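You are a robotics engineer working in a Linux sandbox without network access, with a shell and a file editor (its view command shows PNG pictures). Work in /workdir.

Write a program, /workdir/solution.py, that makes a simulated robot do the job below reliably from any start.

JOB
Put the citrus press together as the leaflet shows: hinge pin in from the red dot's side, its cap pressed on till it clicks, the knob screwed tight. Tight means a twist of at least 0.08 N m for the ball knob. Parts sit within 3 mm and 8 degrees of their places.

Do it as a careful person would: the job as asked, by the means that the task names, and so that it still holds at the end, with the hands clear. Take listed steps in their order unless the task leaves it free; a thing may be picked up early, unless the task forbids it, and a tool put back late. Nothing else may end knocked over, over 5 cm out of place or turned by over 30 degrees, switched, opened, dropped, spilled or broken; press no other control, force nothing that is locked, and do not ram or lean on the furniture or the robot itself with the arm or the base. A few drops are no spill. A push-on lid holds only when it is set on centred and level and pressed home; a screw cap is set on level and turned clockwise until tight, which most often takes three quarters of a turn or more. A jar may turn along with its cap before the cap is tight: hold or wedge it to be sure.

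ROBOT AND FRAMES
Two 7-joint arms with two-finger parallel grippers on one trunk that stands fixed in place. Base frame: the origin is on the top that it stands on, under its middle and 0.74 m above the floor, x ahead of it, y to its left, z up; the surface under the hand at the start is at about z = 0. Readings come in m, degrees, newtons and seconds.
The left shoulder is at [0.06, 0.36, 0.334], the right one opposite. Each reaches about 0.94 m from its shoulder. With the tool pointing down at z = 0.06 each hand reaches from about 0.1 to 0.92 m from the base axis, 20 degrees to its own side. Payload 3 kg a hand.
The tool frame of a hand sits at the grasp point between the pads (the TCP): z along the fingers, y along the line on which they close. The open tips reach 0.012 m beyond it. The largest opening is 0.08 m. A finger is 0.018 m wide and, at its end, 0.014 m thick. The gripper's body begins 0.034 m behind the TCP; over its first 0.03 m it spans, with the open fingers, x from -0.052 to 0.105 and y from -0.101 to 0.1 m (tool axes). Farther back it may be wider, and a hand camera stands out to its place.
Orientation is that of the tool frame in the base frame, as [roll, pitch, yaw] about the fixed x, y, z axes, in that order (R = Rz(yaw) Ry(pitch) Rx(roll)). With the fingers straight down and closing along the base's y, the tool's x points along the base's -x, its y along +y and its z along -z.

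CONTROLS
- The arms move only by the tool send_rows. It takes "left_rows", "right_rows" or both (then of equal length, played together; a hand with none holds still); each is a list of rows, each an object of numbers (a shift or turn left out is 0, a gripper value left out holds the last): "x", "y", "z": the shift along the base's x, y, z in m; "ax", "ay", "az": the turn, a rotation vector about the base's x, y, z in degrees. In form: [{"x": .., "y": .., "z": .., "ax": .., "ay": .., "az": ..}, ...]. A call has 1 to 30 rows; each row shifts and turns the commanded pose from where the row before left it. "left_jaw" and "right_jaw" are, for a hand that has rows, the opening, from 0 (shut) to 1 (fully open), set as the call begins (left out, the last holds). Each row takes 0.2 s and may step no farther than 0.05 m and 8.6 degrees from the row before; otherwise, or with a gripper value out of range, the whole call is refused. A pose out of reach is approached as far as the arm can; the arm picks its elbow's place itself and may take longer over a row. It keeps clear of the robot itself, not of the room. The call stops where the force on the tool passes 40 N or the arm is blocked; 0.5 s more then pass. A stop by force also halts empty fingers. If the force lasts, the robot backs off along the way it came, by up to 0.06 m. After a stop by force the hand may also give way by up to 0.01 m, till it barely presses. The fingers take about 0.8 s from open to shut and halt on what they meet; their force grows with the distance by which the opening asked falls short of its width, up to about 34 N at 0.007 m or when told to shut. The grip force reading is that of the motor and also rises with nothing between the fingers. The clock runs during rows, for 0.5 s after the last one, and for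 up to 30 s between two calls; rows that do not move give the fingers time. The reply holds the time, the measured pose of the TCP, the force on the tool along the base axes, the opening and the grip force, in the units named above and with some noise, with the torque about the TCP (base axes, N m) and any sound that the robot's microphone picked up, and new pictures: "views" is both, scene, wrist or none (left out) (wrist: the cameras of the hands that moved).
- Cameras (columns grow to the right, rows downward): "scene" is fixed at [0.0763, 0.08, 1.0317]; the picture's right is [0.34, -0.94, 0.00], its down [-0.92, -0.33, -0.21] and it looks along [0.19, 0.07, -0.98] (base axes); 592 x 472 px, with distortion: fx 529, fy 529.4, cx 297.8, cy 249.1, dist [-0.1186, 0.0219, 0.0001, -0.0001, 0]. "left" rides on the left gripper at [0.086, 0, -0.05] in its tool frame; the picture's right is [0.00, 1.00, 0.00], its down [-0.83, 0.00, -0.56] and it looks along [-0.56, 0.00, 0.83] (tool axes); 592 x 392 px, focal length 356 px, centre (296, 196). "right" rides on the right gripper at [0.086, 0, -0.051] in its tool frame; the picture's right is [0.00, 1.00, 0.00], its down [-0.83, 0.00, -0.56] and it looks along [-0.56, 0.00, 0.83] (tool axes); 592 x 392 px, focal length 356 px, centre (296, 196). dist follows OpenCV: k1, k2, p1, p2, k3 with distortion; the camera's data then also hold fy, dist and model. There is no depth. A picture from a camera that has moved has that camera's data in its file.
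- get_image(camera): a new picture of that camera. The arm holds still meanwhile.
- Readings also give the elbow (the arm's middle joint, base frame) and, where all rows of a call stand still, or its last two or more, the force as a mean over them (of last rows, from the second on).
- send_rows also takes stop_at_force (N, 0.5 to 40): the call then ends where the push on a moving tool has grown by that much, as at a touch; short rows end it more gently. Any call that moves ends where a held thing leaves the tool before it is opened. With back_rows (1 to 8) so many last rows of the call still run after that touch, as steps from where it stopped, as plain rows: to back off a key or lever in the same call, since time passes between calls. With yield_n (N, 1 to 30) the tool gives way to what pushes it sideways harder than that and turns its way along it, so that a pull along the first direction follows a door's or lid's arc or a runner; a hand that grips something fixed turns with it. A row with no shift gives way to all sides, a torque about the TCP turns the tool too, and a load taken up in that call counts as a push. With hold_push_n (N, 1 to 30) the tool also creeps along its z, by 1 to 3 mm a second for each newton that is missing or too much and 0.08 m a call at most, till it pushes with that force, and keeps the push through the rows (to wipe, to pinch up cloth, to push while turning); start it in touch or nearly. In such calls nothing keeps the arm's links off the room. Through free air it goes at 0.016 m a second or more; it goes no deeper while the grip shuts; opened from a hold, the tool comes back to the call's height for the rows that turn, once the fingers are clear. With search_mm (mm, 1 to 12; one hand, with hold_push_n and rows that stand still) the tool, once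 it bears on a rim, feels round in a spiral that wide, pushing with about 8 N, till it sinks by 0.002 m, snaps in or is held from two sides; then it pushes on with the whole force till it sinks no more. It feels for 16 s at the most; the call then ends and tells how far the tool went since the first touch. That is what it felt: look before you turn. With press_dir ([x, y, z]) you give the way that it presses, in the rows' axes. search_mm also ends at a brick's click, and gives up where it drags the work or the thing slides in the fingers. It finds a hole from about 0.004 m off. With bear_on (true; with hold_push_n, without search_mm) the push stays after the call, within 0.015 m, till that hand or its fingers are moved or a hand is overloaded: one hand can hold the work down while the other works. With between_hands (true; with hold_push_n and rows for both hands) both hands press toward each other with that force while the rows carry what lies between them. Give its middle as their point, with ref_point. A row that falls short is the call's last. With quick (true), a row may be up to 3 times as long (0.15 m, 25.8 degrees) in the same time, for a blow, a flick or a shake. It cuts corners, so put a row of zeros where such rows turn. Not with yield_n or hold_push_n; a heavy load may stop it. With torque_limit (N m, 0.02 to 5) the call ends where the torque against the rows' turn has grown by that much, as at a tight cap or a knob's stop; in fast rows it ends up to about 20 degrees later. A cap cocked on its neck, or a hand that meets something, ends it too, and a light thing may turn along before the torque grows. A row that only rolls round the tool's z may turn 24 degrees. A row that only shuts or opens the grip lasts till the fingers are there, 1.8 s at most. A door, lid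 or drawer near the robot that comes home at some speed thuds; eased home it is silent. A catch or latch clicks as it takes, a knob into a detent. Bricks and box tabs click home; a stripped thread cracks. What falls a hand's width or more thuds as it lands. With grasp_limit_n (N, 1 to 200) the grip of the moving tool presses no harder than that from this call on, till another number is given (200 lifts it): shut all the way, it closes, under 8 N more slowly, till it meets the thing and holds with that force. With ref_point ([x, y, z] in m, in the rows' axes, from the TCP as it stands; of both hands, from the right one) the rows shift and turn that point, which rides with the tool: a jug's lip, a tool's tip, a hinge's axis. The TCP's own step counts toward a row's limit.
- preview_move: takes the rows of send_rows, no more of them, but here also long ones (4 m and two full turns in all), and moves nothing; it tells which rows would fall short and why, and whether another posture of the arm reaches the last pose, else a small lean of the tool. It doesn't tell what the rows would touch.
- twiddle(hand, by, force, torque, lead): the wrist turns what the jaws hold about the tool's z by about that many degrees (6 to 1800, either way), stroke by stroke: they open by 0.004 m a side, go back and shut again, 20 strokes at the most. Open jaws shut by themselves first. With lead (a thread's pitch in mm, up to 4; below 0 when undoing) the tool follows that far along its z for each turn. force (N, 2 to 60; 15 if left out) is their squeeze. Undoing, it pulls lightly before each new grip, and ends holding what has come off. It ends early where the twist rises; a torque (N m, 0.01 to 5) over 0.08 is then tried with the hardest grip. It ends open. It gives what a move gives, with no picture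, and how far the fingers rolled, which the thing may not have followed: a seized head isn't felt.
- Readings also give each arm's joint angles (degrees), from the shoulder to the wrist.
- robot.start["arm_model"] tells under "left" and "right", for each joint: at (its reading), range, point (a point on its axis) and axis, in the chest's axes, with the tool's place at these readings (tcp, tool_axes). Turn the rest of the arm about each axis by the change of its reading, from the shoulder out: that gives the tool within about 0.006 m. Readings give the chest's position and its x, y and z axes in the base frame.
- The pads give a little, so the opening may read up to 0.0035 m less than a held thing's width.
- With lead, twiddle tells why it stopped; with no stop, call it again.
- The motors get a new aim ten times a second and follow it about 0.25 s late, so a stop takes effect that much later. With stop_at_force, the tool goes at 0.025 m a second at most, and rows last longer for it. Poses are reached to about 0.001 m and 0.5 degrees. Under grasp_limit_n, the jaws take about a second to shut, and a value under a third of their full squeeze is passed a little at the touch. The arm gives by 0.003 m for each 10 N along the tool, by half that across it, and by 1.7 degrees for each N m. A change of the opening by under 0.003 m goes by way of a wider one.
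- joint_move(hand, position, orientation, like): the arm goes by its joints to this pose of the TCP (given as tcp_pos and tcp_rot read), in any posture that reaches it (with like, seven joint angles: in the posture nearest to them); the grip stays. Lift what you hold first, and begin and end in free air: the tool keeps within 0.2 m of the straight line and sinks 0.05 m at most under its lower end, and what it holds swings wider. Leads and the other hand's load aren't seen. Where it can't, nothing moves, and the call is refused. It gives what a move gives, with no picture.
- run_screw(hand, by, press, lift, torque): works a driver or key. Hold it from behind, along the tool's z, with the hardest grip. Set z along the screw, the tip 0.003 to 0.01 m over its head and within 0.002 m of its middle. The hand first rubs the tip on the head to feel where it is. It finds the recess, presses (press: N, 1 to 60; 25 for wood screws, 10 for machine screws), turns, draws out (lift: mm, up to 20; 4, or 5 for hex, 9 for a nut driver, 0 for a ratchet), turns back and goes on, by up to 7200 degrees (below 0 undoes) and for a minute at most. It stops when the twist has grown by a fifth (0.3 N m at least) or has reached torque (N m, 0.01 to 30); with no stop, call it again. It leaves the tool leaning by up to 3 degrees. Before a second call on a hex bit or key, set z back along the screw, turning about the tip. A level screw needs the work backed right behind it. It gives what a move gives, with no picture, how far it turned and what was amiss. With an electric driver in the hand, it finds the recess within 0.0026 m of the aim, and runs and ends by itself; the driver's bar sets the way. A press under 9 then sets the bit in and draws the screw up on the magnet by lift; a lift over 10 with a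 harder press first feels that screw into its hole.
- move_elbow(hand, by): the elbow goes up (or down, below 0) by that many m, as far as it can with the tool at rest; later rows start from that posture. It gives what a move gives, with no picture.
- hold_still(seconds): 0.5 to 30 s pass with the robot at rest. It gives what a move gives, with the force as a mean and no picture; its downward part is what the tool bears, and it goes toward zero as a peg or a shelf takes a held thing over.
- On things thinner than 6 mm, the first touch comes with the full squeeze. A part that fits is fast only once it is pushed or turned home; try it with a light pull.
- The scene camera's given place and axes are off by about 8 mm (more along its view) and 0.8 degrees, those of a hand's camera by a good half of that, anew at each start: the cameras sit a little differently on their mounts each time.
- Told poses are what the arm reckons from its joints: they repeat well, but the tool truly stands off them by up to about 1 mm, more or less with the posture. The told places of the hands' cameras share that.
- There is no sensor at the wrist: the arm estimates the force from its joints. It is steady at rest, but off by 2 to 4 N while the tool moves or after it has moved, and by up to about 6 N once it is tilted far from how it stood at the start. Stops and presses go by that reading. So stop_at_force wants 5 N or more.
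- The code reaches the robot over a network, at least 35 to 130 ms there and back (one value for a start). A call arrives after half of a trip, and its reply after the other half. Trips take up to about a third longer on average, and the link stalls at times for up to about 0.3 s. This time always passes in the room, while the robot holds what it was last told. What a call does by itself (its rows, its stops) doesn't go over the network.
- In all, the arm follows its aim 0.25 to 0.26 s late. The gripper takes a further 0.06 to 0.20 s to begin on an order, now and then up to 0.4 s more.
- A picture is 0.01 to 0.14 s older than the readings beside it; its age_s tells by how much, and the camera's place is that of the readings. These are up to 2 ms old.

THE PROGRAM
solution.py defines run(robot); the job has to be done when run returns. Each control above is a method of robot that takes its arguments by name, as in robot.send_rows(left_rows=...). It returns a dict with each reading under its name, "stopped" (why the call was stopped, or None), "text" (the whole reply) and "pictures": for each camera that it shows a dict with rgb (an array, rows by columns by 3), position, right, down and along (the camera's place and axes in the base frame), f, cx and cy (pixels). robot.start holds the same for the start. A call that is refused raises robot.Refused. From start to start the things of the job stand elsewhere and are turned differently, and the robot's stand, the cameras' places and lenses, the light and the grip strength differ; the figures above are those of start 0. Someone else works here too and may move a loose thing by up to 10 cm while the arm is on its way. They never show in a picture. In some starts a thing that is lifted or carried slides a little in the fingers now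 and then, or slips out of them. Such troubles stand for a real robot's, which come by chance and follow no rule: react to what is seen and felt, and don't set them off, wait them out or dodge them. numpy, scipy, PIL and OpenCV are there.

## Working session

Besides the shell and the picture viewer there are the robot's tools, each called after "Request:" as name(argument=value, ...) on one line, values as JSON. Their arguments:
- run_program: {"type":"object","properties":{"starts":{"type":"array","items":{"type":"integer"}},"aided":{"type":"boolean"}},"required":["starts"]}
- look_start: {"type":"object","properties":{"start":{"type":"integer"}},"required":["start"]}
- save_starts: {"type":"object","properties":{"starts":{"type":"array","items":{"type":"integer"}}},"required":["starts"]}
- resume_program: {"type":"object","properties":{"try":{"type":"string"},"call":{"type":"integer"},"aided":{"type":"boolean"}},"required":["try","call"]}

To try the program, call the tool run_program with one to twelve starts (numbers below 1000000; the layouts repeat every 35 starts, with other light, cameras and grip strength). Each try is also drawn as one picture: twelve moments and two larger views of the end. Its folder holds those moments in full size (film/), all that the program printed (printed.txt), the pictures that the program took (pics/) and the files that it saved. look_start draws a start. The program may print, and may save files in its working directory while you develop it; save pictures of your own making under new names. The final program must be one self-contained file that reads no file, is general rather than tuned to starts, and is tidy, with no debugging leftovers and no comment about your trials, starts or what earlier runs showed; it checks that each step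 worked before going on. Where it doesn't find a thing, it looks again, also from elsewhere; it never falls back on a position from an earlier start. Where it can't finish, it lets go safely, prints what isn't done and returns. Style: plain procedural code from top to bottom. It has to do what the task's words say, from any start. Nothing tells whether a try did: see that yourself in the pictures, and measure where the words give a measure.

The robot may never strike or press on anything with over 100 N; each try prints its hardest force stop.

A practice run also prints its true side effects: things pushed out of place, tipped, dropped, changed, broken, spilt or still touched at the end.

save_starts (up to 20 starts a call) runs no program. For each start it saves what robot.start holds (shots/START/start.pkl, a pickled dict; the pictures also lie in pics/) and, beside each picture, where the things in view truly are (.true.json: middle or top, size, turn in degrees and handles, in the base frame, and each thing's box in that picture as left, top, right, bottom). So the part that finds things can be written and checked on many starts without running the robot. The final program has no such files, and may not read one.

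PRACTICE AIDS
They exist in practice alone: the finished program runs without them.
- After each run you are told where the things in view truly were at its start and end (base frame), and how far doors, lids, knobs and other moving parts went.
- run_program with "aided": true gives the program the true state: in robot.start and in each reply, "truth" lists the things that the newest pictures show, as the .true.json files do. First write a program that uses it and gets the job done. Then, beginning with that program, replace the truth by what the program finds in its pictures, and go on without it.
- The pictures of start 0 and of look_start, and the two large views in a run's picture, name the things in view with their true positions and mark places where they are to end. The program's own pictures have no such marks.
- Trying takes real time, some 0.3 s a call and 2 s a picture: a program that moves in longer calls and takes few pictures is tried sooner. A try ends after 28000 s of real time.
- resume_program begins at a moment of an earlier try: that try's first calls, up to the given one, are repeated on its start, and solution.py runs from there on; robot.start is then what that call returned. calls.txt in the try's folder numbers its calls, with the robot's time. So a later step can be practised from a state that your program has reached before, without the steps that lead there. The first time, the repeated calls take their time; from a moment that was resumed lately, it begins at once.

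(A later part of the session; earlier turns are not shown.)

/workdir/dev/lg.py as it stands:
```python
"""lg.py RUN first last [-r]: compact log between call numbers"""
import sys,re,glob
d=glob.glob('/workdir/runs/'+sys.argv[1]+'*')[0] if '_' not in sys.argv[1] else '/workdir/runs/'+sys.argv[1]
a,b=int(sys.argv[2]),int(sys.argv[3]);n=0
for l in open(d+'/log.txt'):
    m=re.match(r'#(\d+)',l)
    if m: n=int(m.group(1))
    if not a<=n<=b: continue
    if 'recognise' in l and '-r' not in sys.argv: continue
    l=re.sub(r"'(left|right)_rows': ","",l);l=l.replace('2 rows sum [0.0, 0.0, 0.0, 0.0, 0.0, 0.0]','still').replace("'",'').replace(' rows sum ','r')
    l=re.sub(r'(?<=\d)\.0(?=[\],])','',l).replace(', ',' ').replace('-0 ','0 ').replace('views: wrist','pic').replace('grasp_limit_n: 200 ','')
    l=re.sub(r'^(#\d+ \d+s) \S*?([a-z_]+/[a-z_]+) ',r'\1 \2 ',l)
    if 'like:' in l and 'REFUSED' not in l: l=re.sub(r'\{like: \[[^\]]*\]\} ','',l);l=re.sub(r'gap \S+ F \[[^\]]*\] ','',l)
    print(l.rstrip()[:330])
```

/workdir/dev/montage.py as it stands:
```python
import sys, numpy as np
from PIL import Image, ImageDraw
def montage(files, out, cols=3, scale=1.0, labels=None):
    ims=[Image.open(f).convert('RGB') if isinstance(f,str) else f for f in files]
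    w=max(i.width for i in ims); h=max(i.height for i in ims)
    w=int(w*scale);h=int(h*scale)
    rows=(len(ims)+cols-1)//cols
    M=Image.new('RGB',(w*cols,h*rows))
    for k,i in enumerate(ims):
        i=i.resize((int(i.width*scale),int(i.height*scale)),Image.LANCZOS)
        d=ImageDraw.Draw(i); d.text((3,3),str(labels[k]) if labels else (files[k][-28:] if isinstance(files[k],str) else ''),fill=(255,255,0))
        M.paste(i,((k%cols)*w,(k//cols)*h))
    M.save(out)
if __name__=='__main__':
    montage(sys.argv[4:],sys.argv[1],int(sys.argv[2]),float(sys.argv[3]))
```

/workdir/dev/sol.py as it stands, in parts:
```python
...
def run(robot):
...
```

Request:
run_program(starts=[59,60,61,62,63,64,65,66,68,69,89,92])

```text
start 59: the program ran to its end; ended at 1267 s after 507 calls; force stops 0; side effects: none; picture: runs/050_start59/film.png
truly, at the start (base frame, m): green press stand middle [0.45, 0.003, 0.08], turned -2.0 degrees; juice cup middle [0.228, 0.433, 0.031], turned -127.0 degrees; juice funnel middle [0.396, 0.27, 0.016], turned -80.0 degrees; reamer cone middle [0.304, 0.134, 0.018], turned -33.0 degrees; press lever middle [0.229, 0.293, 0.031], turned 124.0 degrees; hinge pin middle [0.319, -0.043, 0.02], turned -90.0 degrees; pin cap middle [0.329, 0.008, 0.02], turned 56.0 degrees; ball knob middle [0.107, 0.161, 0.015], turned -95.0 degrees; citrus press leaflet middle [0.623, 0.203, 0.133], turned -90.0 degrees; pin rest middle [0.322, -0.025, 0.01], turned -102.0 degrees; hexagon drive nut middle [0.41, -0.2, 0.007], turned -80.0 degrees; guide bush middle [0.32, -0.2, 0.009], turned -90.0 degrees; brass band middle [0.43, -0.285, 0.004], turned -90.0 degrees
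truly, at the end (base frame, m): green press stand middle [0.45, -0.057, 0.08], turned -2.0 degrees; juice cup middle [0.45, -0.073, 0.043], turned 80.0 degrees; juice funnel middle [0.437, -0.072, 0.098], turned 178.0 degrees; reamer cone middle [0.449, -0.072, 0.121], turned -48.0 degrees; press lever middle [0.447, -0.093, 0.137], turned -3.0 degrees; hinge pin middle [0.454, -0.005, 0.149], turned 42.0 degrees; pin cap middle [0.428, -0.005, 0.149], turned 88.0 degrees; ball knob middle [0.443, -0.176, 0.171], turned 116.0 degrees
#115 ~reamer is not where it was.
#180 ~lever left the fingers.
#507 The citrus press is put together.
#507 real 2304 s, cpu 296 s

start 60: the program ran to its end; ended at 1439 s after 622 calls; force stops 0; side effects: none; picture: runs/050_start60/film.png
truly, at the start (base frame, m): green press stand middle [0.406, 0.206, 0.08], turned -8.0 degrees; juice cup middle [0.217, 0.403, 0.031], turned 63.0 degrees; juice funnel middle [0.478, 0.398, 0.016], turned 6.0 degrees; reamer cone middle [0.463, -0.005, 0.018], turned 12.0 degrees; press lever middle [0.257, 0.236, 0.031], turned 5.0 degrees; hinge pin middle [0.275, 0.04, 0.02], turned -96.0 degrees; pin cap middle [0.29, 0.09, 0.02], turned 50.0 degrees; ball knob middle [0.174, 0.275, 0.015], turned 75.0 degrees; citrus press leaflet middle [0.628, 0.122, 0.133], turned -88.0 degrees; pin rest middle [0.28, 0.057, 0.01], turned -107.0 degrees; hexagon drive nut middle [0.41, -0.2, 0.007], turned -80.0 degrees
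truly, at the end (base frame, m): green press stand middle [0.406, 0.206, 0.08], turned -8.0 degrees; juice cup middle [0.404, 0.191, 0.043], turned -51.0 degrees; juice funnel middle [0.391, 0.192, 0.098], turned 171.0 degrees; reamer cone middle [0.405, 0.19, 0.121], turned -86.0 degrees; press lever middle [0.401, 0.171, 0.137], turned -8.0 degrees; hinge pin middle [0.414, 0.258, 0.149], turned -27.0 degrees; pin cap middle [0.389, 0.261, 0.149], turned 82.0 degrees; ball knob middle [0.39, 0.089, 0.171], turned 137.0 degrees
#91 ~fingers missed the funnel.
#100 ~funnel is not where it was.
#180 Trying again, since joint_move was refused: it found no way there; nothing moved.
#188 ~left hand was stopped: stopped in row 6 (left hand): the arm was blocked; the commanded pose is now the measu
#508 ~right hand fell short.
#577 ~knob stopped 4 mm and 0 degrees from its place.
#597 dev: first screwing cut short
#621 The citrus press is put together.
#621 real 2441 s, cpu 297 s

start 61: the program ran to its end; ended at 1104 s after 446 calls; force stops 0; side effects: none; picture: runs/050_start61/film.png
truly, at the start (base frame, m): green press stand middle [0.402, 0.159, 0.08], turned -95.0 degrees; juice cup middle [0.197, 0.377, 0.031], turned -113.0 degrees; juice funnel middle [0.397, 0.346, 0.016], turned 66.0 degrees; reamer cone middle [0.475, -0.082, 0.018], turned 8.0 degrees; press lever middle [0.191, 0.202, 0.031], turned 18.0 degrees; hinge pin middle [0.344, -0.003, 0.02], turned -45.0 degrees; pin cap middle [0.315, 0.04, 0.02], turned 101.0 degrees; ball knob middle [0.105, 0.009, 0.015], turned 78.0 degrees; citrus press leaflet middle [0.633, 0.194, 0.133], turned -89.0 degrees; pin rest middle [0.334, 0.012, 0.01], turned -56.0 degrees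; hexagon drive nut middle [0.41, -0.2, 0.007], turned -80.0 degrees; guide bush middle [0.32, -0.2, 0.009], turned -90.0 degrees; brass band middle [0.43, -0.285, 0.004], turned -90.0 degrees; burr ring middle [0.335, -0.28, 0.014], turned -55.0 degrees
truly, at the end (base frame, m): green press stand middle [0.402, 0.16, 0.08], turned -95.0 degrees; juice cup middle [0.386, 0.161, 0.043], turned 70.0 degrees; juice funnel middle [0.387, 0.174, 0.098], turned 84.0 degrees; reamer cone middle [0.386, 0.161, 0.121], turned 33.0 degrees; press lever middle [0.367, 0.166, 0.137], turned -98.0 degrees; hinge pin middle [0.454, 0.153, 0.149], turned -102.0 degrees; pin cap middle [0.457, 0.178, 0.149], turned -76.0 degrees; ball knob middle [0.285, 0.177, 0.171], turned -7.0 degrees
#51 ~cup is not where it was.
#341 ~knob does not sit in the fingers as it should.
#427 dev: first screwing cut short
#446 The citrus press is put together.
#446 real 2198 s, cpu 225 s

start 62: the program ran to its end; ended at 891 s after 374 calls; force stops 0; side effects: none; picture: runs/050_start62/film.png
truly, at the start (base frame, m): green press stand middle [0.38, 0.349, 0.08], turned -95.0 degrees; juice cup middle [0.105, 0.519, 0.031], turned -165.0 degrees; juice funnel middle [0.443, 0.615, 0.016], turned 95.0 degrees; reamer cone middle [0.228, 0.448, 0.018], turned -42.0 degrees; press lever middle [0.41, 0.489, 0.031], turned -74.0 degrees; hinge pin middle [0.463, 0.163, 0.02], turned -69.0 degrees; pin cap middle [0.454, 0.214, 0.02], turned 77.0 degrees; ball knob middle [0.184, 0.188, 0.015], turned 68.0 degrees; citrus press leaflet middle [0.626, 0.392, 0.133], turned -92.0 degrees; hexagon drive nut middle [0.41, 0.0, 0.007], turned -80.0 degrees; salt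 mill leaflet middle [0.624, -0.21, 0.133], turned -90.0 degrees; pin rest middle [0.46, 0.18, 0.01], turned -80.0 degrees; brass band middle [0.43, -0.085, 0.004], turned -90.0 degrees; guide bush middle [0.32, 0.0, 0.009], turned -90.0 degrees; burr ring middle [0.335, -0.08, 0.014], turned -55.0 degrees
truly, at the end (base frame, m): green press stand middle [0.302, 0.176, 0.08], turned -19.0 degrees; juice funnel middle [0.285, 0.166, 0.098], turned 162.0 degrees; reamer cone middle [0.297, 0.162, 0.121], turned 86.0 degrees; press lever middle [0.29, 0.142, 0.137], turned -19.0 degrees; hinge pin middle [0.321, 0.225, 0.149], turned 58.0 degrees; pin cap middle [0.296, 0.233, 0.149], turned 71.0 degrees; ball knob middle [0.263, 0.063, 0.171], turned -67.0 degrees
#190 ~lever stopped 4 mm and 6 degrees from its place.
#355 ~knob stopped 4 mm and 0 degrees from its place.
#374 The citrus press is put together.
#374 real 1902 s, cpu 170 s

start 63: the program ran to its end; ended at 999 s after 423 calls; force stops 0; side effects: none; picture: runs/050_start63/film.png
truly, at the start (base frame, m): green press stand middle [0.399, 0.178, 0.08], turned -2.0 degrees; juice cup middle [0.336, 0.344, 0.031], turned -144.0 degrees; juice funnel middle [0.523, 0.443, 0.016], turned -54.0 degrees; reamer cone middle [0.236, -0.085, 0.018], turned 9.0 degrees; press lever middle [0.19, 0.118, 0.031], turned -40.0 degrees; hinge pin middle [0.372, -0.006, 0.02], turned -90.0 degrees; pin cap middle [0.382, 0.044, 0.02], turned 56.0 degrees; ball knob middle [0.364, -0.082, 0.015], turned -71.0 degrees; citrus press leaflet middle [0.606, 0.112, 0.133], turned -97.0 degrees; pin rest middle [0.376, 0.011, 0.01], turned -101.0 degrees; hexagon drive nut middle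 [0.41, -0.2, 0.007], turned -80.0 degrees
truly, at the end (base frame, m): green press stand middle [0.306, 0.164, 0.08], turned -60.0 degrees; juice cup middle [0.293, 0.155, 0.043], turned -52.0 degrees; juice funnel middle [0.286, 0.167, 0.098], turned 122.0 degrees; reamer cone middle [0.294, 0.155, 0.121], turned 12.0 degrees; press lever middle [0.275, 0.147, 0.137], turned -60.0 degrees; hinge pin middle [0.353, 0.189, 0.149], turned 29.0 degrees; pin cap middle [0.34, 0.211, 0.149], turned 29.0 degrees; ball knob middle [0.203, 0.106, 0.171], turned -116.0 degrees
#423 The citrus press is put together.
#423 real 2163 s, cpu 200 s

start 64: the program ran to its end; ended at 944 s after 441 calls; force stops 1, the hardest at 40 N; side effects: none; picture: runs/050_start64/film.png
truly, at the start (base frame, m): green press stand middle [0.34, 0.118, 0.08], turned 90.0 degrees; juice cup middle [0.281, 0.381, 0.031], turned -99.0 degrees; juice funnel middle [0.396, 0.372, 0.016], turned 165.0 degrees; reamer cone middle [0.154, 0.033, 0.018], turned -152.0 degrees; press lever middle [0.311, 0.268, 0.031], turned -95.0 degrees; hinge pin middle [0.322, -0.043, 0.02], turned -89.0 degrees; pin cap middle [0.331, 0.008, 0.02], turned 57.0 degrees; ball knob middle [0.225, -0.059, 0.015], turned 3.0 degrees; citrus press leaflet middle [0.576, 0.167, 0.133], turned -90.0 degrees; pin rest middle [0.325, -0.025, 0.01], turned -101.0 degrees; hexagon drive nut middle [0.36, -0.25, 0.007], turned -80.0 degrees
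truly, at the end (base frame, m): green press stand middle [0.34, 0.118, 0.08], turned 90.0 degrees; juice cup middle [0.356, 0.118, 0.043], turned 103.0 degrees; juice funnel middle [0.356, 0.105, 0.098], turned -90.0 degrees; reamer cone middle [0.356, 0.117, 0.121], turned 45.0 degrees; press lever middle [0.376, 0.118, 0.137], turned 90.0 degrees; hinge pin middle [0.288, 0.12, 0.149], turned 98.0 degrees; pin cap middle [0.103, 0.262, 0.007], turned -174.0 degrees; ball knob middle [0.225, -0.059, 0.015], turned 3.0 degrees; salt mill leaflet middle [0.574, -0.46, 0.133], turned -90.0 degrees; mill spindle middle [0.405, -0.516, 0.027], turned -90.0 degrees
#282 ~right hand was stopped: stopped in row 9 (right hand): the held thing left the tool; the commanded pose is no
#299 ~left arm was stopped: stopped (left hand): the force on the tool passed its limit at 40 N (the readings are f
#339 ~cap does not sit in the fingers as it should.
#380 ~hands find no room to take the cap.
#438 Giving up, since a step failed too often.
#441 Not done: cap, knob.
#441 real 1904 s, cpu 296 s

start 65: the program ran to its end; ended at 945 s after 396 calls; force stops 1, the hardest at 40 N; side effects: none; picture: runs/050_start65/film.png
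truly, at the start (base frame, m): green press stand middle [0.397, 0.131, 0.08], turned 92.0 degrees; juice cup middle [0.285, 0.43, 0.031], turned -172.0 degrees; juice funnel middle [0.389, 0.398, 0.016], turned 70.0 degrees; reamer cone middle [0.435, -0.05, 0.018], turned -133.0 degrees; press lever middle [0.313, 0.279, 0.031], turned -82.0 degrees; hinge pin middle [0.243, 0.036, 0.02], turned -79.0 degrees; pin cap middle [0.244, 0.088, 0.02], turned 67.0 degrees; ball knob middle [0.281, 0.156, 0.015], turned -94.0 degrees; citrus press leaflet middle [0.623, 0.242, 0.133], turned -90.0 degrees; hexagon drive nut middle [0.41, -0.2, 0.007], turned -80.0 degrees
truly, at the end (base frame, m): green press stand middle [0.398, 0.082, 0.08], turned 3.0 degrees; juice cup middle [0.399, 0.066, 0.043], turned -18.0 degrees; juice funnel middle [0.386, 0.066, 0.098], turned -178.0 degrees; reamer cone middle [0.399, 0.066, 0.121], turned -132.0 degrees; press lever middle [0.399, 0.046, 0.137], turned 3.0 degrees; hinge pin middle [0.398, 0.134, 0.149], turned -39.0 degrees; pin cap middle [0.372, 0.133, 0.149], turned -86.0 degrees; ball knob middle [0.403, -0.037, 0.171], turned -105.0 degrees
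#218 ~left hand was stopped: stopped in row 2 (left hand): the force on the tool passed its limit at 40 N (the read
#396 The citrus press is put together.
#396 real 1971 s, cpu 180 s

start 66: the program ran to its end; ended at 923 s after 384 calls; force stops 0; side effects: none; picture: runs/050_start66/film.png
truly, at the start (base frame, m): green press stand middle [0.394, 0.101, 0.08], turned -81.0 degrees; juice cup middle [0.131, 0.158, 0.031], turned 158.0 degrees; juice funnel middle [0.405, 0.336, 0.016], turned -167.0 degrees; reamer cone middle [0.217, -0.007, 0.018], turned -118.0 degrees; press lever middle [0.335, 0.213, 0.031], turned -90.0 degrees; hinge pin middle [0.462, -0.078, 0.02], turned -84.0 degrees; pin cap middle [0.467, -0.026, 0.02], turned 62.0 degrees; ball knob middle [0.351, -0.122, 0.015], turned 39.0 degrees; citrus press leaflet middle [0.626, 0.165, 0.133], turned -89.0 degrees; pin rest middle [0.464, -0.06, 0.01], turned -95.0 degrees
truly, at the end (base frame, m): green press stand middle [0.334, 0.07, 0.08], turned -111.0 degrees; juice cup middle [0.319, 0.076, 0.043], turned 87.0 degrees; juice funnel middle [0.324, 0.088, 0.098], turned 68.0 degrees; reamer cone middle [0.319, 0.076, 0.121], turned 159.0 degrees; press lever middle [0.301, 0.084, 0.137], turned -112.0 degrees; hinge pin middle [0.382, 0.05, 0.149], turned -28.0 degrees; pin cap middle [0.392, 0.074, 0.149], turned -22.0 degrees; ball knob middle [0.224, 0.115, 0.171], turned 1.0 degrees; mill spindle middle [0.455, -0.516, 0.027], turned -90.0 degrees
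#88 ~funnel is not where it was.
#384 The citrus press is put together.
#384 real 1961 s, cpu 196 s

start 68: the program ran to its end; ended at 1097 s after 426 calls; force stops 0; side effects: none; picture: runs/050_start68/film.png
truly, at the start (base frame, m): green press stand middle [0.399, 0.374, 0.08], turned -93.0 degrees; juice cup middle [0.137, 0.569, 0.031], turned 40.0 degrees; juice funnel middle [0.341, 0.617, 0.016], turned -28.0 degrees; reamer cone middle [0.213, 0.354, 0.018], turned -154.0 degrees; press lever middle [0.413, 0.498, 0.031], turned -85.0 degrees; hinge pin middle [0.301, 0.207, 0.02], turned -102.0 degrees; pin cap middle [0.322, 0.255, 0.02], turned 44.0 degrees; ball knob middle [0.444, 0.092, 0.015], turned -164.0 degrees; salt mill leaflet middle [0.624, -0.21, 0.133], turned -90.0 degrees; hexagon drive nut middle [0.41, 0.0, 0.007], turned -80.0 degrees; brass band middle [0.43, -0.085, 0.004], turned -90.0 degrees; citrus press leaflet middle [0.628, 0.337, 0.133], turned -92.0 degrees; burr ring middle [0.335, -0.08, 0.014], turned -55.0 degrees; guide bush middle [0.32, 0.0, 0.009], turned -90.0 degrees; mill foot middle [0.34, -0.18, 0.015], turned -90.0 degrees; mill spindle middle [0.455, -0.266, 0.027], turned -90.0 degrees
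truly, at the end (base frame, m): green press stand middle [0.43, 0.375, 0.08], turned 176.0 degrees; juice cup middle [0.43, 0.39, 0.043], turned 81.0 degrees; juice funnel middle [0.443, 0.39, 0.098], turned -3.0 degrees; reamer cone middle [0.429, 0.39, 0.121], turned 42.0 degrees; press lever middle [0.434, 0.41, 0.137], turned 175.0 degrees; hinge pin middle [0.425, 0.323, 0.149], turned 87.0 degrees; pin cap middle [0.45, 0.321, 0.149], turned 86.0 degrees; ball knob middle [0.44, 0.493, 0.171], turned -127.0 degrees
#426 The citrus press is put together.
#426 real 2232 s, cpu 251 s

start 69: the program ran to its end; ended at 1825 s after 816 calls; force stops 0; side effects: none; picture: runs/050_start69/film.png
truly, at the start (base frame, m): green press stand middle [0.449, 0.192, 0.08], turned 3.0 degrees; juice cup middle [0.324, 0.601, 0.031], turned 0.0 degrees; juice funnel middle [0.15, 0.62, 0.016], turned 161.0 degrees; reamer cone middle [0.36, 0.343, 0.018], turned -98.0 degrees; press lever middle [0.299, 0.499, 0.031], turned -86.0 degrees; hinge pin middle [0.261, 0.24, 0.02], turned -59.0 degrees; pin cap middle [0.243, 0.289, 0.02], turned 87.0 degrees; ball knob middle [0.468, 0.429, 0.015], turned -48.0 degrees; citrus press leaflet middle [0.629, 0.39, 0.133], turned -90.0 degrees; hexagon drive nut middle [0.41, 0.0, 0.007], turned -80.0 degrees; salt mill leaflet middle [0.624, -0.21, 0.133], turned -90.0 degrees; brass band middle [0.43, -0.085, 0.004], turned -90.0 degrees; guide bush middle [0.32, 0.0, 0.009], turned -90.0 degrees; pin rest middle [0.255, 0.257, 0.01], turned -70.0 degrees; burr ring middle [0.335, -0.08, 0.014], turned -55.0 degrees
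truly, at the end (base frame, m): green press stand middle [0.449, 0.192, 0.08], turned 3.0 degrees; juice cup middle [0.324, 0.601, 0.031], turned 0.0 degrees; juice funnel middle [0.15, 0.62, 0.016], turned 161.0 degrees; reamer cone middle [0.36, 0.343, 0.018], turned -98.0 degrees; press lever middle [0.299, 0.499, 0.031], turned -86.0 degrees; hinge pin middle [0.261, 0.24, 0.02], turned -59.0 degrees; pin cap middle [0.243, 0.289, 0.02], turned 87.0 degrees; ball knob middle [0.468, 0.429, 0.015], turned -48.0 degrees
#144 ~cup cannot be found.
#814 Giving up, since a step failed too often.
#816 Not done: cup, funnel, reamer, lever, pin, cap, knob.
#816 real 2495 s, cpu 317 s

start 89: the program ran to its end; ended at 1262 s after 517 calls; force stops 2, the hardest at 40 N; side effects: none; picture: runs/050_start89/film.png
truly, at the start (base frame, m): green press stand middle [0.413, 0.369, 0.08], turned -71.0 degrees; juice cup middle [0.264, 0.395, 0.031], turned -93.0 degrees; juice funnel middle [0.422, 0.602, 0.016], turned 179.0 degrees; reamer cone middle [0.462, 0.142, 0.018], turned 34.0 degrees; press lever middle [0.238, 0.569, 0.031], turned 140.0 degrees; hinge pin middle [0.355, 0.132, 0.02], turned -70.0 degrees; pin cap middle [0.347, 0.184, 0.02], turned 76.0 degrees; ball knob middle [0.265, 0.171, 0.015], turned 13.0 degrees; citrus press leaflet middle [0.63, 0.33, 0.133], turned -90.0 degrees; hexagon drive nut middle [0.41, 0.0, 0.007], turned -80.0 degrees; brass band middle [0.43, -0.085, 0.004], turned -90.0 degrees; guide bush middle [0.32, 0.0, 0.009], turned -90.0 degrees; pin rest middle [0.352, 0.15, 0.01], turned -81.0 degrees; burr ring middle [0.335, -0.08, 0.014], turned -55.0 degrees; salt mill leaflet middle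 [0.624, -0.21, 0.133], turned -90.0 degrees
truly, at the end (base frame, m): green press stand middle [0.382, 0.337, 0.08], turned 176.0 degrees; juice cup middle [0.382, 0.354, 0.043], turned 129.0 degrees; juice funnel middle [0.396, 0.353, 0.098], turned -3.0 degrees; reamer cone middle [0.384, 0.354, 0.121], turned 89.0 degrees; press lever middle [0.388, 0.372, 0.137], turned 174.0 degrees; hinge pin middle [0.377, 0.285, 0.149], turned -93.0 degrees; pin cap middle [0.402, 0.283, 0.149], turned -94.0 degrees; ball knob middle [0.396, 0.455, 0.171], turned 37.0 degrees
#133 ~left hand was stopped: stopped in row 2 (left hand): the force on the tool passed its limit at 40 N (the read
#245 ~right hand was stopped: stopped in row 2 (right hand): the force on the tool passed its limit at 40 N (the re
#393 ~cap is not where it was.
#496 ~knob stopped 3 mm and 0 degrees from its place.
#517 The citrus press is put together.
#517 real 2350 s, cpu 301 s

start 92: the program ran to its end; ended at 1396 s after 662 calls; force stops 0; side effects: none; picture: runs/050_start92/film.png
truly, at the start (base frame, m): green press stand middle [0.432, 0.348, 0.08], turned -88.0 degrees; juice cup middle [0.212, 0.497, 0.031], turned 124.0 degrees; juice funnel middle [0.221, 0.595, 0.016], turned 174.0 degrees; reamer cone middle [0.298, 0.306, 0.018], turned 87.0 degrees; press lever middle [0.436, 0.518, 0.031], turned 175.0 degrees; hinge pin middle [0.426, 0.112, 0.02], turned -83.0 degrees; pin cap middle [0.429, 0.164, 0.02], turned 63.0 degrees; ball knob middle [0.256, 0.207, 0.015], turned -120.0 degrees; citrus press leaflet middle [0.626, 0.388, 0.133], turned -91.0 degrees; hexagon drive nut middle [0.41, 0.0, 0.007], turned -80.0 degrees; pin rest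 middle [0.427, 0.13, 0.01], turned -94.0 degrees; brass band middle [0.43, -0.085, 0.004], turned -90.0 degrees; guide bush middle [0.32, 0.0, 0.009], turned -90.0 degrees; burr ring middle [0.335, -0.08, 0.014], turned -55.0 degrees; salt mill leaflet middle [0.624, -0.21, 0.133], turned -90.0 degrees
truly, at the end (base frame, m): green press stand middle [0.343, 0.318, 0.08], turned -29.0 degrees; juice cup middle [0.335, 0.304, 0.043], turned 89.0 degrees; juice funnel middle [0.323, 0.311, 0.098], turned 151.0 degrees; reamer cone middle [0.334, 0.304, 0.121], turned 120.0 degrees; press lever middle [0.239, 0.51, 0.031], turned 0.0 degrees; hinge pin middle [0.426, 0.112, 0.02], turned -83.0 degrees; pin cap middle [0.429, 0.164, 0.02], turned 63.0 degrees; ball knob middle [0.256, 0.207, 0.015], turned -120.0 degrees
#233 ~stand is not where it was.
#651 Giving up, since a step failed too often.
#662 Not done: lever, pin, cap, knob.
#662 real 2398 s, cpu 334 s
```

```bash
cd /workdir/dev; grep -n "recognise\|find_\|search\|judge\|study\|PRINT\|FIT.* calibrate.*stand" /workdir/runs/050_start69/log.txt | cut -c1-200 | grep -v "recognise \(stand\|pin\|cap\|knob\|reamer\|lever\)" | head -50; echo; python3 lg.py 050_start92 226 246 | cut -c1-330 | grep -v "swing/hop"
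```

```text
19:  >> find_table [-506.0, 688.0] cpu 0
20:  >> find_leaflets [[529.0, 392.0, 0.0, 0.0], [526.0, -202.0, 0.0, -1.0]] cpu 17
40:   FIT10 calibrate {'lens': [0.03, 1.02, -0.52, 0.7, -0.03, -0.02], 'stand': [4.15, 1.19, 0.0, -0.0, -0.0, 1.92]} {'stand': 0.61, 'pad': 0.69, 'points': 1626.61}
41:   FIT11 calibrate {'lens': [0.03, 1.02, -0.52, 0.7, -0.03, -0.02], 'stand': [4.14, 1.19, 0.0, -0.0, -0.0, 1.92]} {'stand': 0.61, 'pad': 0.69, 'points': 1628.26}
67:   FIT22 calibrate {'lens': [0.02, 0.15, -0.02, 0.1, -0.02, -0.0], 'stand': [-0.24, -0.41, -0.0, -0.0, -0.0, 0.12]} {'stand': 0.64, 'pad': 0.6, 'points': 1666.12}
68:   FIT23 calibrate {'lens': [0.03, 0.15, -0.02, 0.1, -0.02, -0.0], 'stand': [-0.24, -0.41, -0.0, -0.0, -0.0, 0.12]} {'stand': 0.63, 'pad': 0.6, 'points': 1663.69}
69:  >> find_table [-508.0, 482.0] cpu 0
70:  >> find_leaflets [[526.0, -204.0, 0.0, 0.0], [532.0, 282.0, 0.0, 1.0]] cpu 13
78:  >> recognise cup 0.24 [338.0, -76.0, 0.0, 0.0] cpu 0
79:  >> recognise cup 0.29 [501.0, -492.0, 0.0, -0.0] cpu 0
80:  >> recognise cup 0.31 [322.0, 477.0, 0.0, -0.0] cpu 0
81:  >> recognise cup 0.28 [310.0, 479.0, -0.0, 0.0] cpu 0
82:  >> recognise cup 0.12 [238.0, 260.0, 0.0, 0.0] cpu 0
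103:  >> recognise cup 0.24 [337.0, -77.0, -0.0, 0.0] cpu 0
106:  >> recognise funnel 0.15 [330.0, -61.0, -0.0, 108.0] cpu 1
108:  >> recognise cup 0.29 [501.0, -492.0, 0.0, -0.0] cpu 0
116:  >> recognise cup 0.30 [321.0, 477.0, -0.0, -0.0] cpu 0
119:  >> recognise funnel 0.13 [313.0, -11.0, -0.0, -83.0] cpu 1
121:  >> recognise cup 0.27 [308.0, 477.0, -0.0, -1.0] cpu 0
129:  >> recognise cup 0.24 [303.0, 474.0, 0.0, -0.0] cpu 0
142:  >> recognise cup 0.24 [332.0, -80.0, 0.0, 0.0] cpu 0
150:  >> recognise funnel 0.12 [350.0, -71.0, 0.0, 127.0] cpu 1
151:  >> recognise cup 0.20 [332.0, -83.0, -0.0, 0.0] cpu 0
155:  >> recognise cup 0.16 [465.0, -505.0, 0.0, -0.0] cpu 0
156:  >> find_clutter [(341, -183, 69.0, 70.0, 130.0), (432, -85, 66.0, 68.0, 130.0), (332, -77, 42.0, 43.0, 42.0), (326, 3, 57.0, 45.0, 45.0), (336, -289, 71.0, 65.0, 130.0), (458, -304, 67.0, 230.0,
183:  >> search cup 0.31 [327.0, 476.0, -0.0, -0.0] cpu 2
186:  >> search cup 0.31 [322.0, 478.0, 62.0, -180.0] cpu 1
189:  >> search cup 0.24 [333.0, -80.0, -0.0, 0.0] cpu 1
193:  >> search cup 0.29 [309.0, 478.0, 62.0, 180.0] cpu 1
197:  >> search cup 0.21 [217.0, 478.0, 26.0, 2.0] cpu 1
202:  >> search cup 0.24 [303.0, 471.0, 0.0, 0.0] cpu 1
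206:  >> search cup 0.24 [318.0, 2.0, -0.0, 0.0] cpu 1
213:  >> search cup 0.30 [509.0, -535.0, 26.0, 90.0] cpu 2
219:  >> search cup 0.27 [225.0, 500.0, 26.0, -87.0] cpu 1
225:  >> search cup 0.22 [309.0, -39.0, 26.0, -42.0] cpu 1
230:  >> search cup 0.25 [208.0, 467.0, 26.0, 2.0] cpu 1
234:  >> search cup 0.19 [506.0, -327.0, 26.0, 172.0] cpu 1
238:#138 359s study/look_from/look l {'left_rows': '2 rows sum [0.0, 0.0, 0.0, 0.0, 0.0, 0.0]', 'views': 'wrist'} -> [369.8, 476.3, 216.2] gap 79.9 F [0.8, 1.3, 3.5] 
241:#141 366s study/look_from/look l {'left_rows': '2 rows sum [0.0, 0.0, 0.0, 0.0, 0.0, 0.0]', 'views': 'wrist'} -> [394.3, 476.9, 209.0] gap 79.9 F [-0.5, 0.2, 3.1] 
244:#144 372s study/look_from/look l {'left_rows': '2 rows sum [0.0, 0.0, 0.0, 0.0, 0.0, 0.0]', 'views': 'wrist'} -> [357.0, 476.8, 219.2] gap 79.9 F [-0.5, 1.1, 1.2] 
247:  >> judge cup 0.35 [230.0, 442.0, 23.0, 99.0] lean 83.3 bottom -2.8 cpu 2
248:  >> study cup False from [327.0, 476.0, -0.0, -0.0] cpu 3
249:PRINT Trying again, since the cup cannot be found.
273:  >> search cup 0.31 [328.0, 477.0, 62.0, -180.0] cpu 1
276:  >> search cup 0.29 [322.0, 476.0, 0.0, -0.0] cpu 1
279:  >> search cup 0.24 [331.0, -80.0, 0.0, 0.0] cpu 1
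283:  >> search cup 0.30 [310.0, 480.0, 62.0, -180.0] cpu 1
287:  >> search cup 0.18 [434.0, 247.0, 26.0, 3.0] cpu 1
292:  >> search cup 0.24 [304.0, 474.0, 0.0, -0.0] cpu 1
296:  >> search cup 0.24 [335.0, -69.0, 62.0, -180.0] cpu 1

#226 485s fetch/move l {2r[-0.2 0.1 44.9 -0.1 0.1 0]} -> [390.1 586.6 105.3] gap 15.6 F [0.6 -0.3 -0.5]
#227 486s look_at_load/look l {still pic} -> [390.2 586.6 105.8] gap 15.6 F [0.4 -0.6 -0.1]
   FIT101 check_grip {lever: [0.1 -0.02 -0.19 0.07 -0.04 0.05]} {lever: 0.59 points: 154.97}
   FIT102 check_grip {lever: [0.4 -0.13 -0.56 0.13 -0.1 -0.02]} {lever: 0.65 points: 170.97}
   FIT103 check_grip {lever: [0.4 -0.13 -0.56 0.13 -0.1 -0.02]} {lever: 0.65 points: 170.91}
#228 489s swing/glide l {9r[108.5 -124.3 108.7 -3.9 -22.5 -12.9]} -> [498.6 461.9 215.2] gap 15.6 F [0.9 0.3 0.7] J [-38 -2 13 142 49 56 -168]
#229 491s swing/glide l {6r[-63.2 -86.6 43.2 2.4 7.2 -10.4]} -> [435.4 375.5 257.2] gap 15.6 F [2.9 -1.3 -0.8] J [-36 -19 19 150 42 67 -160]
#230 492s glide/hop l -> [435.6 375.6 257.7] J [-42 -20 25 150 44 69 -161]
#231 494s swing/glide l {6r[-87.2 -46.5 -1.9 8.2 12.7 -5.1]} -> [347.9 329.7 255.2] gap 15.6 F [0.8 -0.2 -0.8] J [-40 -34 31 158 38 80 -151]
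#232 494s glide/hop l -> [348.1 329.8 256.1] J [-46 -36 36 158 40 82 -154]
#233 496s look_at_load/look l {still pic} -> [348 329.7 255.9] gap 15.6 F [0.8 -0.8 -1.3]
   FIT104 check_grip {lever: [0.02 -0.03 -0.02 0.05 0.03 -0.02]} {lever: 0.68 points: 178.93}
   FIT105 check_grip {lever: [0.17 -0.12 -0.23 0.01 -0.04 -0.07]} {lever: 0.76 points: 198.96}
   FIT106 check_grip {lever: [0.17 -0.12 -0.22 0.01 -0.04 -0.06]} {lever: 0.75 points: 198.45}
   FIT107 check_stand {stand: [-0.66 -0.91 0 0 0 -0.37] funnel: [-0.22 -0.2 0.01 0.02 -0.04 0.06] reamer: [-0.25 -0.28 0.02 -0.02 0.02 -0]} {stand: 0.1 cup: 0 funnel: 0.89 reamer: 0.8 points: 291.83}
   FIT108 check_stand {stand: [-0.91 -0.92 0 0 0 0.53] funnel: [-0.22 -0.19 0.01 0.02 -0.03 0.31] reamer: [-0.28 -0.27 0.02 -0.02 0.02 -0]} {stand: 0.06 cup: 0 funnel: 0.83 reamer: 0.8 points: 275.49}
PRINT Trying again since the stand is not where it was.
#234 498s regain_free_air/jaws l {still left_jaw: 0.0} -> [348 329.8 255.9] gap 15.6 F [0.8 -0.6 -1.2]
== advance lever checkpoint 234
  >> plan_put lever left mounts=True cost=0.0 tilt=lean 0 cost 1.4 cpu 0
#235 499s swing/glide l {3r[-1.3 -1.1 -1.1 0.1 -0.4 -0.4]} -> [346.7 328.2 254.6] gap 15.6 F [0.2 -0.2 0.8] J [-45 -37 36 158 41 82 -154]
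#236 500s glide/hop l -> [346.8 328 254.9] J [-56 -42 46 157 46 88 -159]
#237 501s look_at_load/look l {still pic} -> [346.6 328 254.8] gap 15.6 F [0.5 -0.9 -0.4]
   FIT109 check_grip {lever: [-0.01 -0.01 0 0 0.01 0]} {lever: 0.74 points: 194.96}
   FIT110 check_grip {lever: [-0.05 -0.05 0.05 -0.03 0.03 0.04]} {lever: 0.74 points: 193.38}
   FIT111 check_grip {lever: [-0.04 -0.05 0.05 -0.03 0.03 0.04]} {lever: 0.74 points: 193.54}
   FIT112 check_stand {stand: [-0.19 -0.37 0 0 0 0.03] funnel: [-0.27 -0.2 0.01 0.02 -0.04 0.08] reamer: [-0.24 -0.26 0.02 -0.02 0.02 -0]} {stand: 0.12 cup: 0 funnel: 0.86 reamer: 0.79 points: 281.3}
   FIT113 check_stand {stand: [-0.38 -0.38 0 0 0 0.86] funnel: [-0.25 -0.2 0.01 0.01 -0.04 0.31] reamer: [-0.27 -0.26 0.02 -0.02 0.02 -0]} {stand: 0.06 cup: 0 funnel: 0.83 reamer: 0.81 points: 278.9}
PRINT Trying again since the stand is not where it was.
#238 503s regain_free_air/jaws l {still left_jaw: 0.0} -> [346.6 328 254.8] gap 15.6 F [0.9 -0.7 -0.7]
== advance lever checkpoint 238
  >> plan_put lever left mounts=False cost=0.0 tilt=lean 0 cost 2.0 cpu 1
#239 505s swing/glide l {3r[-20.7 61.1 -2.4 1.3 -3.5 -18.7]} -> [326.1 389.6 251.9] gap 15.6 F [-0.3 0.7 -0.7] J [-58 -39 41 157 33 85 -179]
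#240 506s glide/hop l -> [326.1 389.3 252.6] J [-36 -32 20 158 22 78 -169]
#241 508s swing/glide l {3r[-17.7 63 -38.6 1 0.4 -20.1]} -> [308.3 452.6 214.1] gap 15.6 F [-0.2 -0.7 -1] J [-38 -24 17 159 8 71 -186]
#242 509s glide/hop l -> [308.4 452.2 213.9] J [-23 -23 2 159 2 71 -181]
#243 511s swing/glide l {6r[-21.1 57.7 -54.4 0.7 3.7 -22.3]} -> [287.7 510.5 158.9] gap 15.6 F [-0.8 0.4 -2.2] J [-25 -13 -1 160 -15 61 -196]
#244 512s glide/hop l -> [287.8 510.2 159.4] J [-8 -13 -19 160 -19 62 -192]
#245 513s set_down/look l {still pic} -> [287.9 510.2 159.4] gap 15.6 F [0.4 1.8 -2.9]
   FIT114 check_grip {lever: [0.08 0 -0.13 -0.01 0 -0.01]} {lever: 0.75 points: 198.43}
   FIT115 check_grip {lever: [0.15 0 -0.21 -0.07 -0.02 0.03]} {lever: 0.74 points: 195.92}
   FIT116 check_grip {lever: [0.15 0 -0.21 -0.07 -0.02 0.03]} {lever: 0.74 points: 195.92}
#246 515s set_down/move l {5r[-0.3 -0.1 -80 0.1 0 0]} -> [287.1 509.7 79.9] gap 15.6 F [0.7 1.9 -0.5]
```

```bash
cd /workdir/dev && grep "look_down/look" /workdir/runs/050_start69/log.txt | head -5 | cut -c1-30; python3 - <<'E'
import re,subprocess
L=[l for l in open('/workdir/runs/050_start69/log.txt') if 'look_down/look' in l][:5]
f=['/workdir/runs/050_start69/v_%s.png'%l.split()[0][1:] for l in L]
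subprocess.run(['python3','montage.py','m1.png','3','0.75']+f[2:]+['/workdir/runs/050_start92/v_233.png'])
E
cp m1.png m2.png; python3 showfit.py 050_start92 1.2 107 
```

```text
#6 10s look_down/look_down/loo
#8 12s look_down/look_down/loo
#14 24s look_down/look_down/lo
#16 27s look_down/look_down/lo
#18 30s look_down/look_down/lo
```

View /workdir/dev/m2.png

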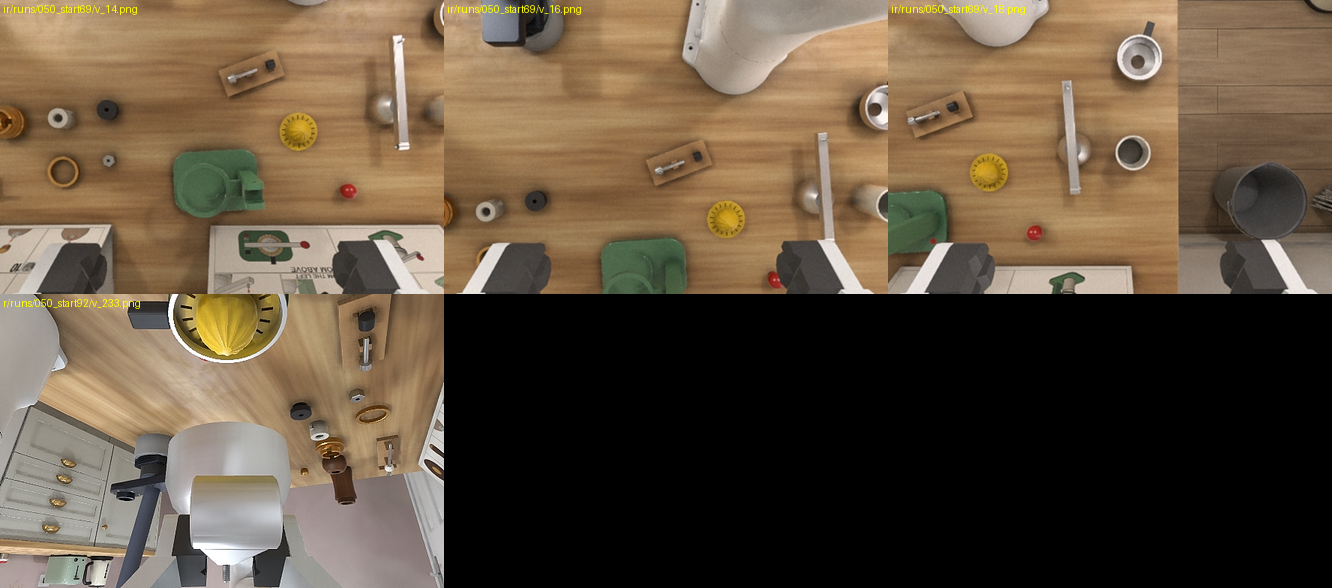

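View /workdir/dev/m1.png

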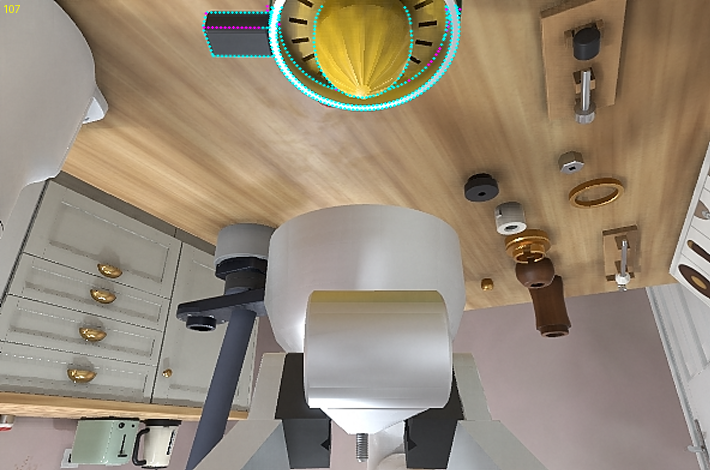

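```bash
cd /workdir/dev && python3 lg.py 050_start64 272 381 | cut -c1-210 | grep -v "FIT\|look_down/look" | awk '!/swing\/hop/ || /stopped/' | head -90; grep -n "def tilt_of" -A3 offline.py
```

```text
#272 579s fetch/look r {still pic} -> [150.1 128.6 94.1] gap 30.2 F [-3.1 0.4 0.3]
#273 580s fetch/move r {2r[-10.6 -5.8 -23.8 0 0 -0.1]} -> [139.4 122.9 69.7] gap 30.2 F [-2.3 -1.7 -0.4]
#274 581s fetch/look r {still pic} -> [139.4 123 70] gap 30.2 F [-2.1 -1.3 -0.4]
#275 583s fetch/move r {2r[0.1 0.4 -30.1 0.1 0 -0.2]} -> [139.3 123.3 40] gap 30.2 F [-1.6 0 -0.7]
#276 585s fetch/feel r {10r[0.1 0 -25 -0.1 -0.1 0.1] stop_at_force: 10} -> [139.7 123.6 15.2] gap 30.2 F [-1.6 -0.1 2.5]
#277 587s fetch/jaws r {still right_jaw: 0.0} -> [139.6 123.7 15.2] gap 15.3 F [-2.2 0 2.5]
#278 588s fetch/move r {2r[0 0 9.9 -0.1 0 0]} -> [139.7 123.1 25.2] gap 15.3 F [-1.7 -1.6 0.1]
#279 589s fetch/move r {2r[0 0.1 44.9 0.1 0 0.1]} -> [139.5 122.9 69.5] gap 15.3 F [-2 -1 -0.6]
#280 590s look_at_load/look r {still pic} -> [139.4 123 69.2] gap 15.3 F [-2.4 -1.4 -0.4]
#281 592s swing/glide r {3r[-0.3 8.3 -1.3 3.7 -7.7 10.3]} -> [139.7 131.8 67.9] gap 15.3 F [-1.9 -1.3 -1.6] J [45 26 32 132 -21 33 54]
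#282 595s swing/glide r {9r[-1.7 42 39.1 9.4 0.3 44.4]} -> [137.8 173.6 107.7] gap 0.0 F [-1 -1 0.6] J [37 27 42 129 -28 33 15] stopped in row 9 (right hand): the held thing left the tool; the commanded pose is
PRINT Trying again since the right hand was stopped: stopped in row 9 (right hand): the held thing left the tool; the commanded pose is now the measured one.
#283 596s regain_free_air/jaws r {still right_jaw: 0.0} -> [137.7 173.6 107.7] gap 0.0 F [-1 -1.1 0.7]
== advance cap checkpoint 283
  >> search cap 0.80 [141 206 7 136] cpu 0
#299 622s swing/hop l -> [231.6 211.1 154.7] J [29 3 -13 154 29 84 9] stopped (left hand): the force on the tool passed its limit at 40 N (the readings are from after the stop); the commanded pose is now the me
PRINT Trying again since the left arm was stopped: stopped (left hand): the force on the tool passed its limit at 40 N (the readings are from after the stop); the commanded pose is now the measured one.
== advance cap checkpoint 299
  >> search cap 0.81 [141 206 7 146] cpu 0
#309 638s look_from/look l {still pic} -> [215.4 233.3 120.6] gap 26.5 F [0.9 -2.8 -0.3]
#313 644s look_from/look l {still pic} -> [170.9 185.6 104.6] gap 26.5 F [1.3 -0.7 1.9]
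#318 654s look_from/look l {still pic} -> [174.3 160.1 104.7] gap 26.5 F [1.8 -0.6 1.1]
  >> judge cap 0.90 [141 206 7 13] lean 88.8 bottom -0.2 cpu 2
  >> study cap True from [141 206 7 146] cpu 3
== advance cap checkpoint 318
  >> plan_rescue width 15.6 tool [-0.32 0.38 -0.87] cpu 2
  >> plan_next cap right mounts=False cost=9.1 tilt=36 cpu 2
#330 682s fetch/jaws r {still right_jaw: 0.395} -> [150.2 195.7 88.2] gap 31.9 F [-2.5 0.1 -1.7]
#331 683s fetch/look r {still pic} -> [150.2 195.7 88.3] gap 31.9 F [-2.4 -0.1 -2.1]
#332 684s fetch/move r {1r[-7.6 8.4 -17.5 0 0 -1.2]} -> [142 204.1 70.7] gap 31.9 F [-1 -0.1 -1.5]
#333 685s fetch/look r {still pic} -> [142.1 204.1 70.9] gap 31.9 F [-0.7 -0.3 -1.4]
#334 686s fetch/move r {2r[0 0.4 -30 0 0 0.5]} -> [142.4 204.8 40.6] gap 31.9 F [-2 0.4 -1.5]
#335 688s fetch/feel r {10r[-0.1 -0.1 -24.9 0.1 -0.1 0] stop_at_force: 10} -> [142.4 204.6 15.8] gap 31.9 F [-2 -0.2 -1]
#336 690s fetch/jaws r {still right_jaw: 0.0} -> [142.5 204.6 15.8] gap 15.3 F [-2.2 0.2 -1.4]
#337 691s fetch/move r {2r[0 -0.1 9.9 0 0 0]} -> [142.2 204.2 25.9] gap 15.3 F [-2.5 -0.4 -1.4]
#338 692s fetch/move r {2r[0 0.1 45 0.1 -0.1 0]} -> [141.8 204.3 70.6] gap 15.3 F [-1.9 0.2 -0.5]
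#339 693s look_at_load/look r {still pic} -> [142.2 204 70.4] gap 0.0 F [-2.1 0.5 -0.5] stopped in row 2 (right hand): the held thing left the tool; the commanded pose is now the measured one stopped in row 2 (
PRINT Trying again since the cap does not sit in the fingers as it should.
#340 694s regain_free_air/jaws r {still right_jaw: 0.0} -> [142.2 204 70.5] gap 0.0 F [-2.1 0.1 -0.2]
== advance cap checkpoint 340
  >> search cap 0.84 [103 261 7 -34] cpu 0
#360 730s look_from/look l {still pic} -> [182.2 260.6 120.4] gap 26.5 F [2.3 -2.8 -0.5]
#371 754s look_from/look r {still pic} -> [137.2 214.4 105.1] gap 0.0 F [-4 -0.6 -2]
#377 765s look_from/look r {still pic} -> [133.7 240.6 105] gap 0.0 F [-2.8 0.7 -2.2]
  >> judge cap 0.75 [103 262 8 -50] lean 88.2 bottom 0.9 cpu 1
  >> study cap True from [103 261 7 -34] cpu 5
== advance cap checkpoint 377
PRINT Trying again since the hands find no room to take the cap.
== advance cap checkpoint 380
21:def tilt_of(G): return round(np.degrees(np.arcsin(G[2,0])))
```

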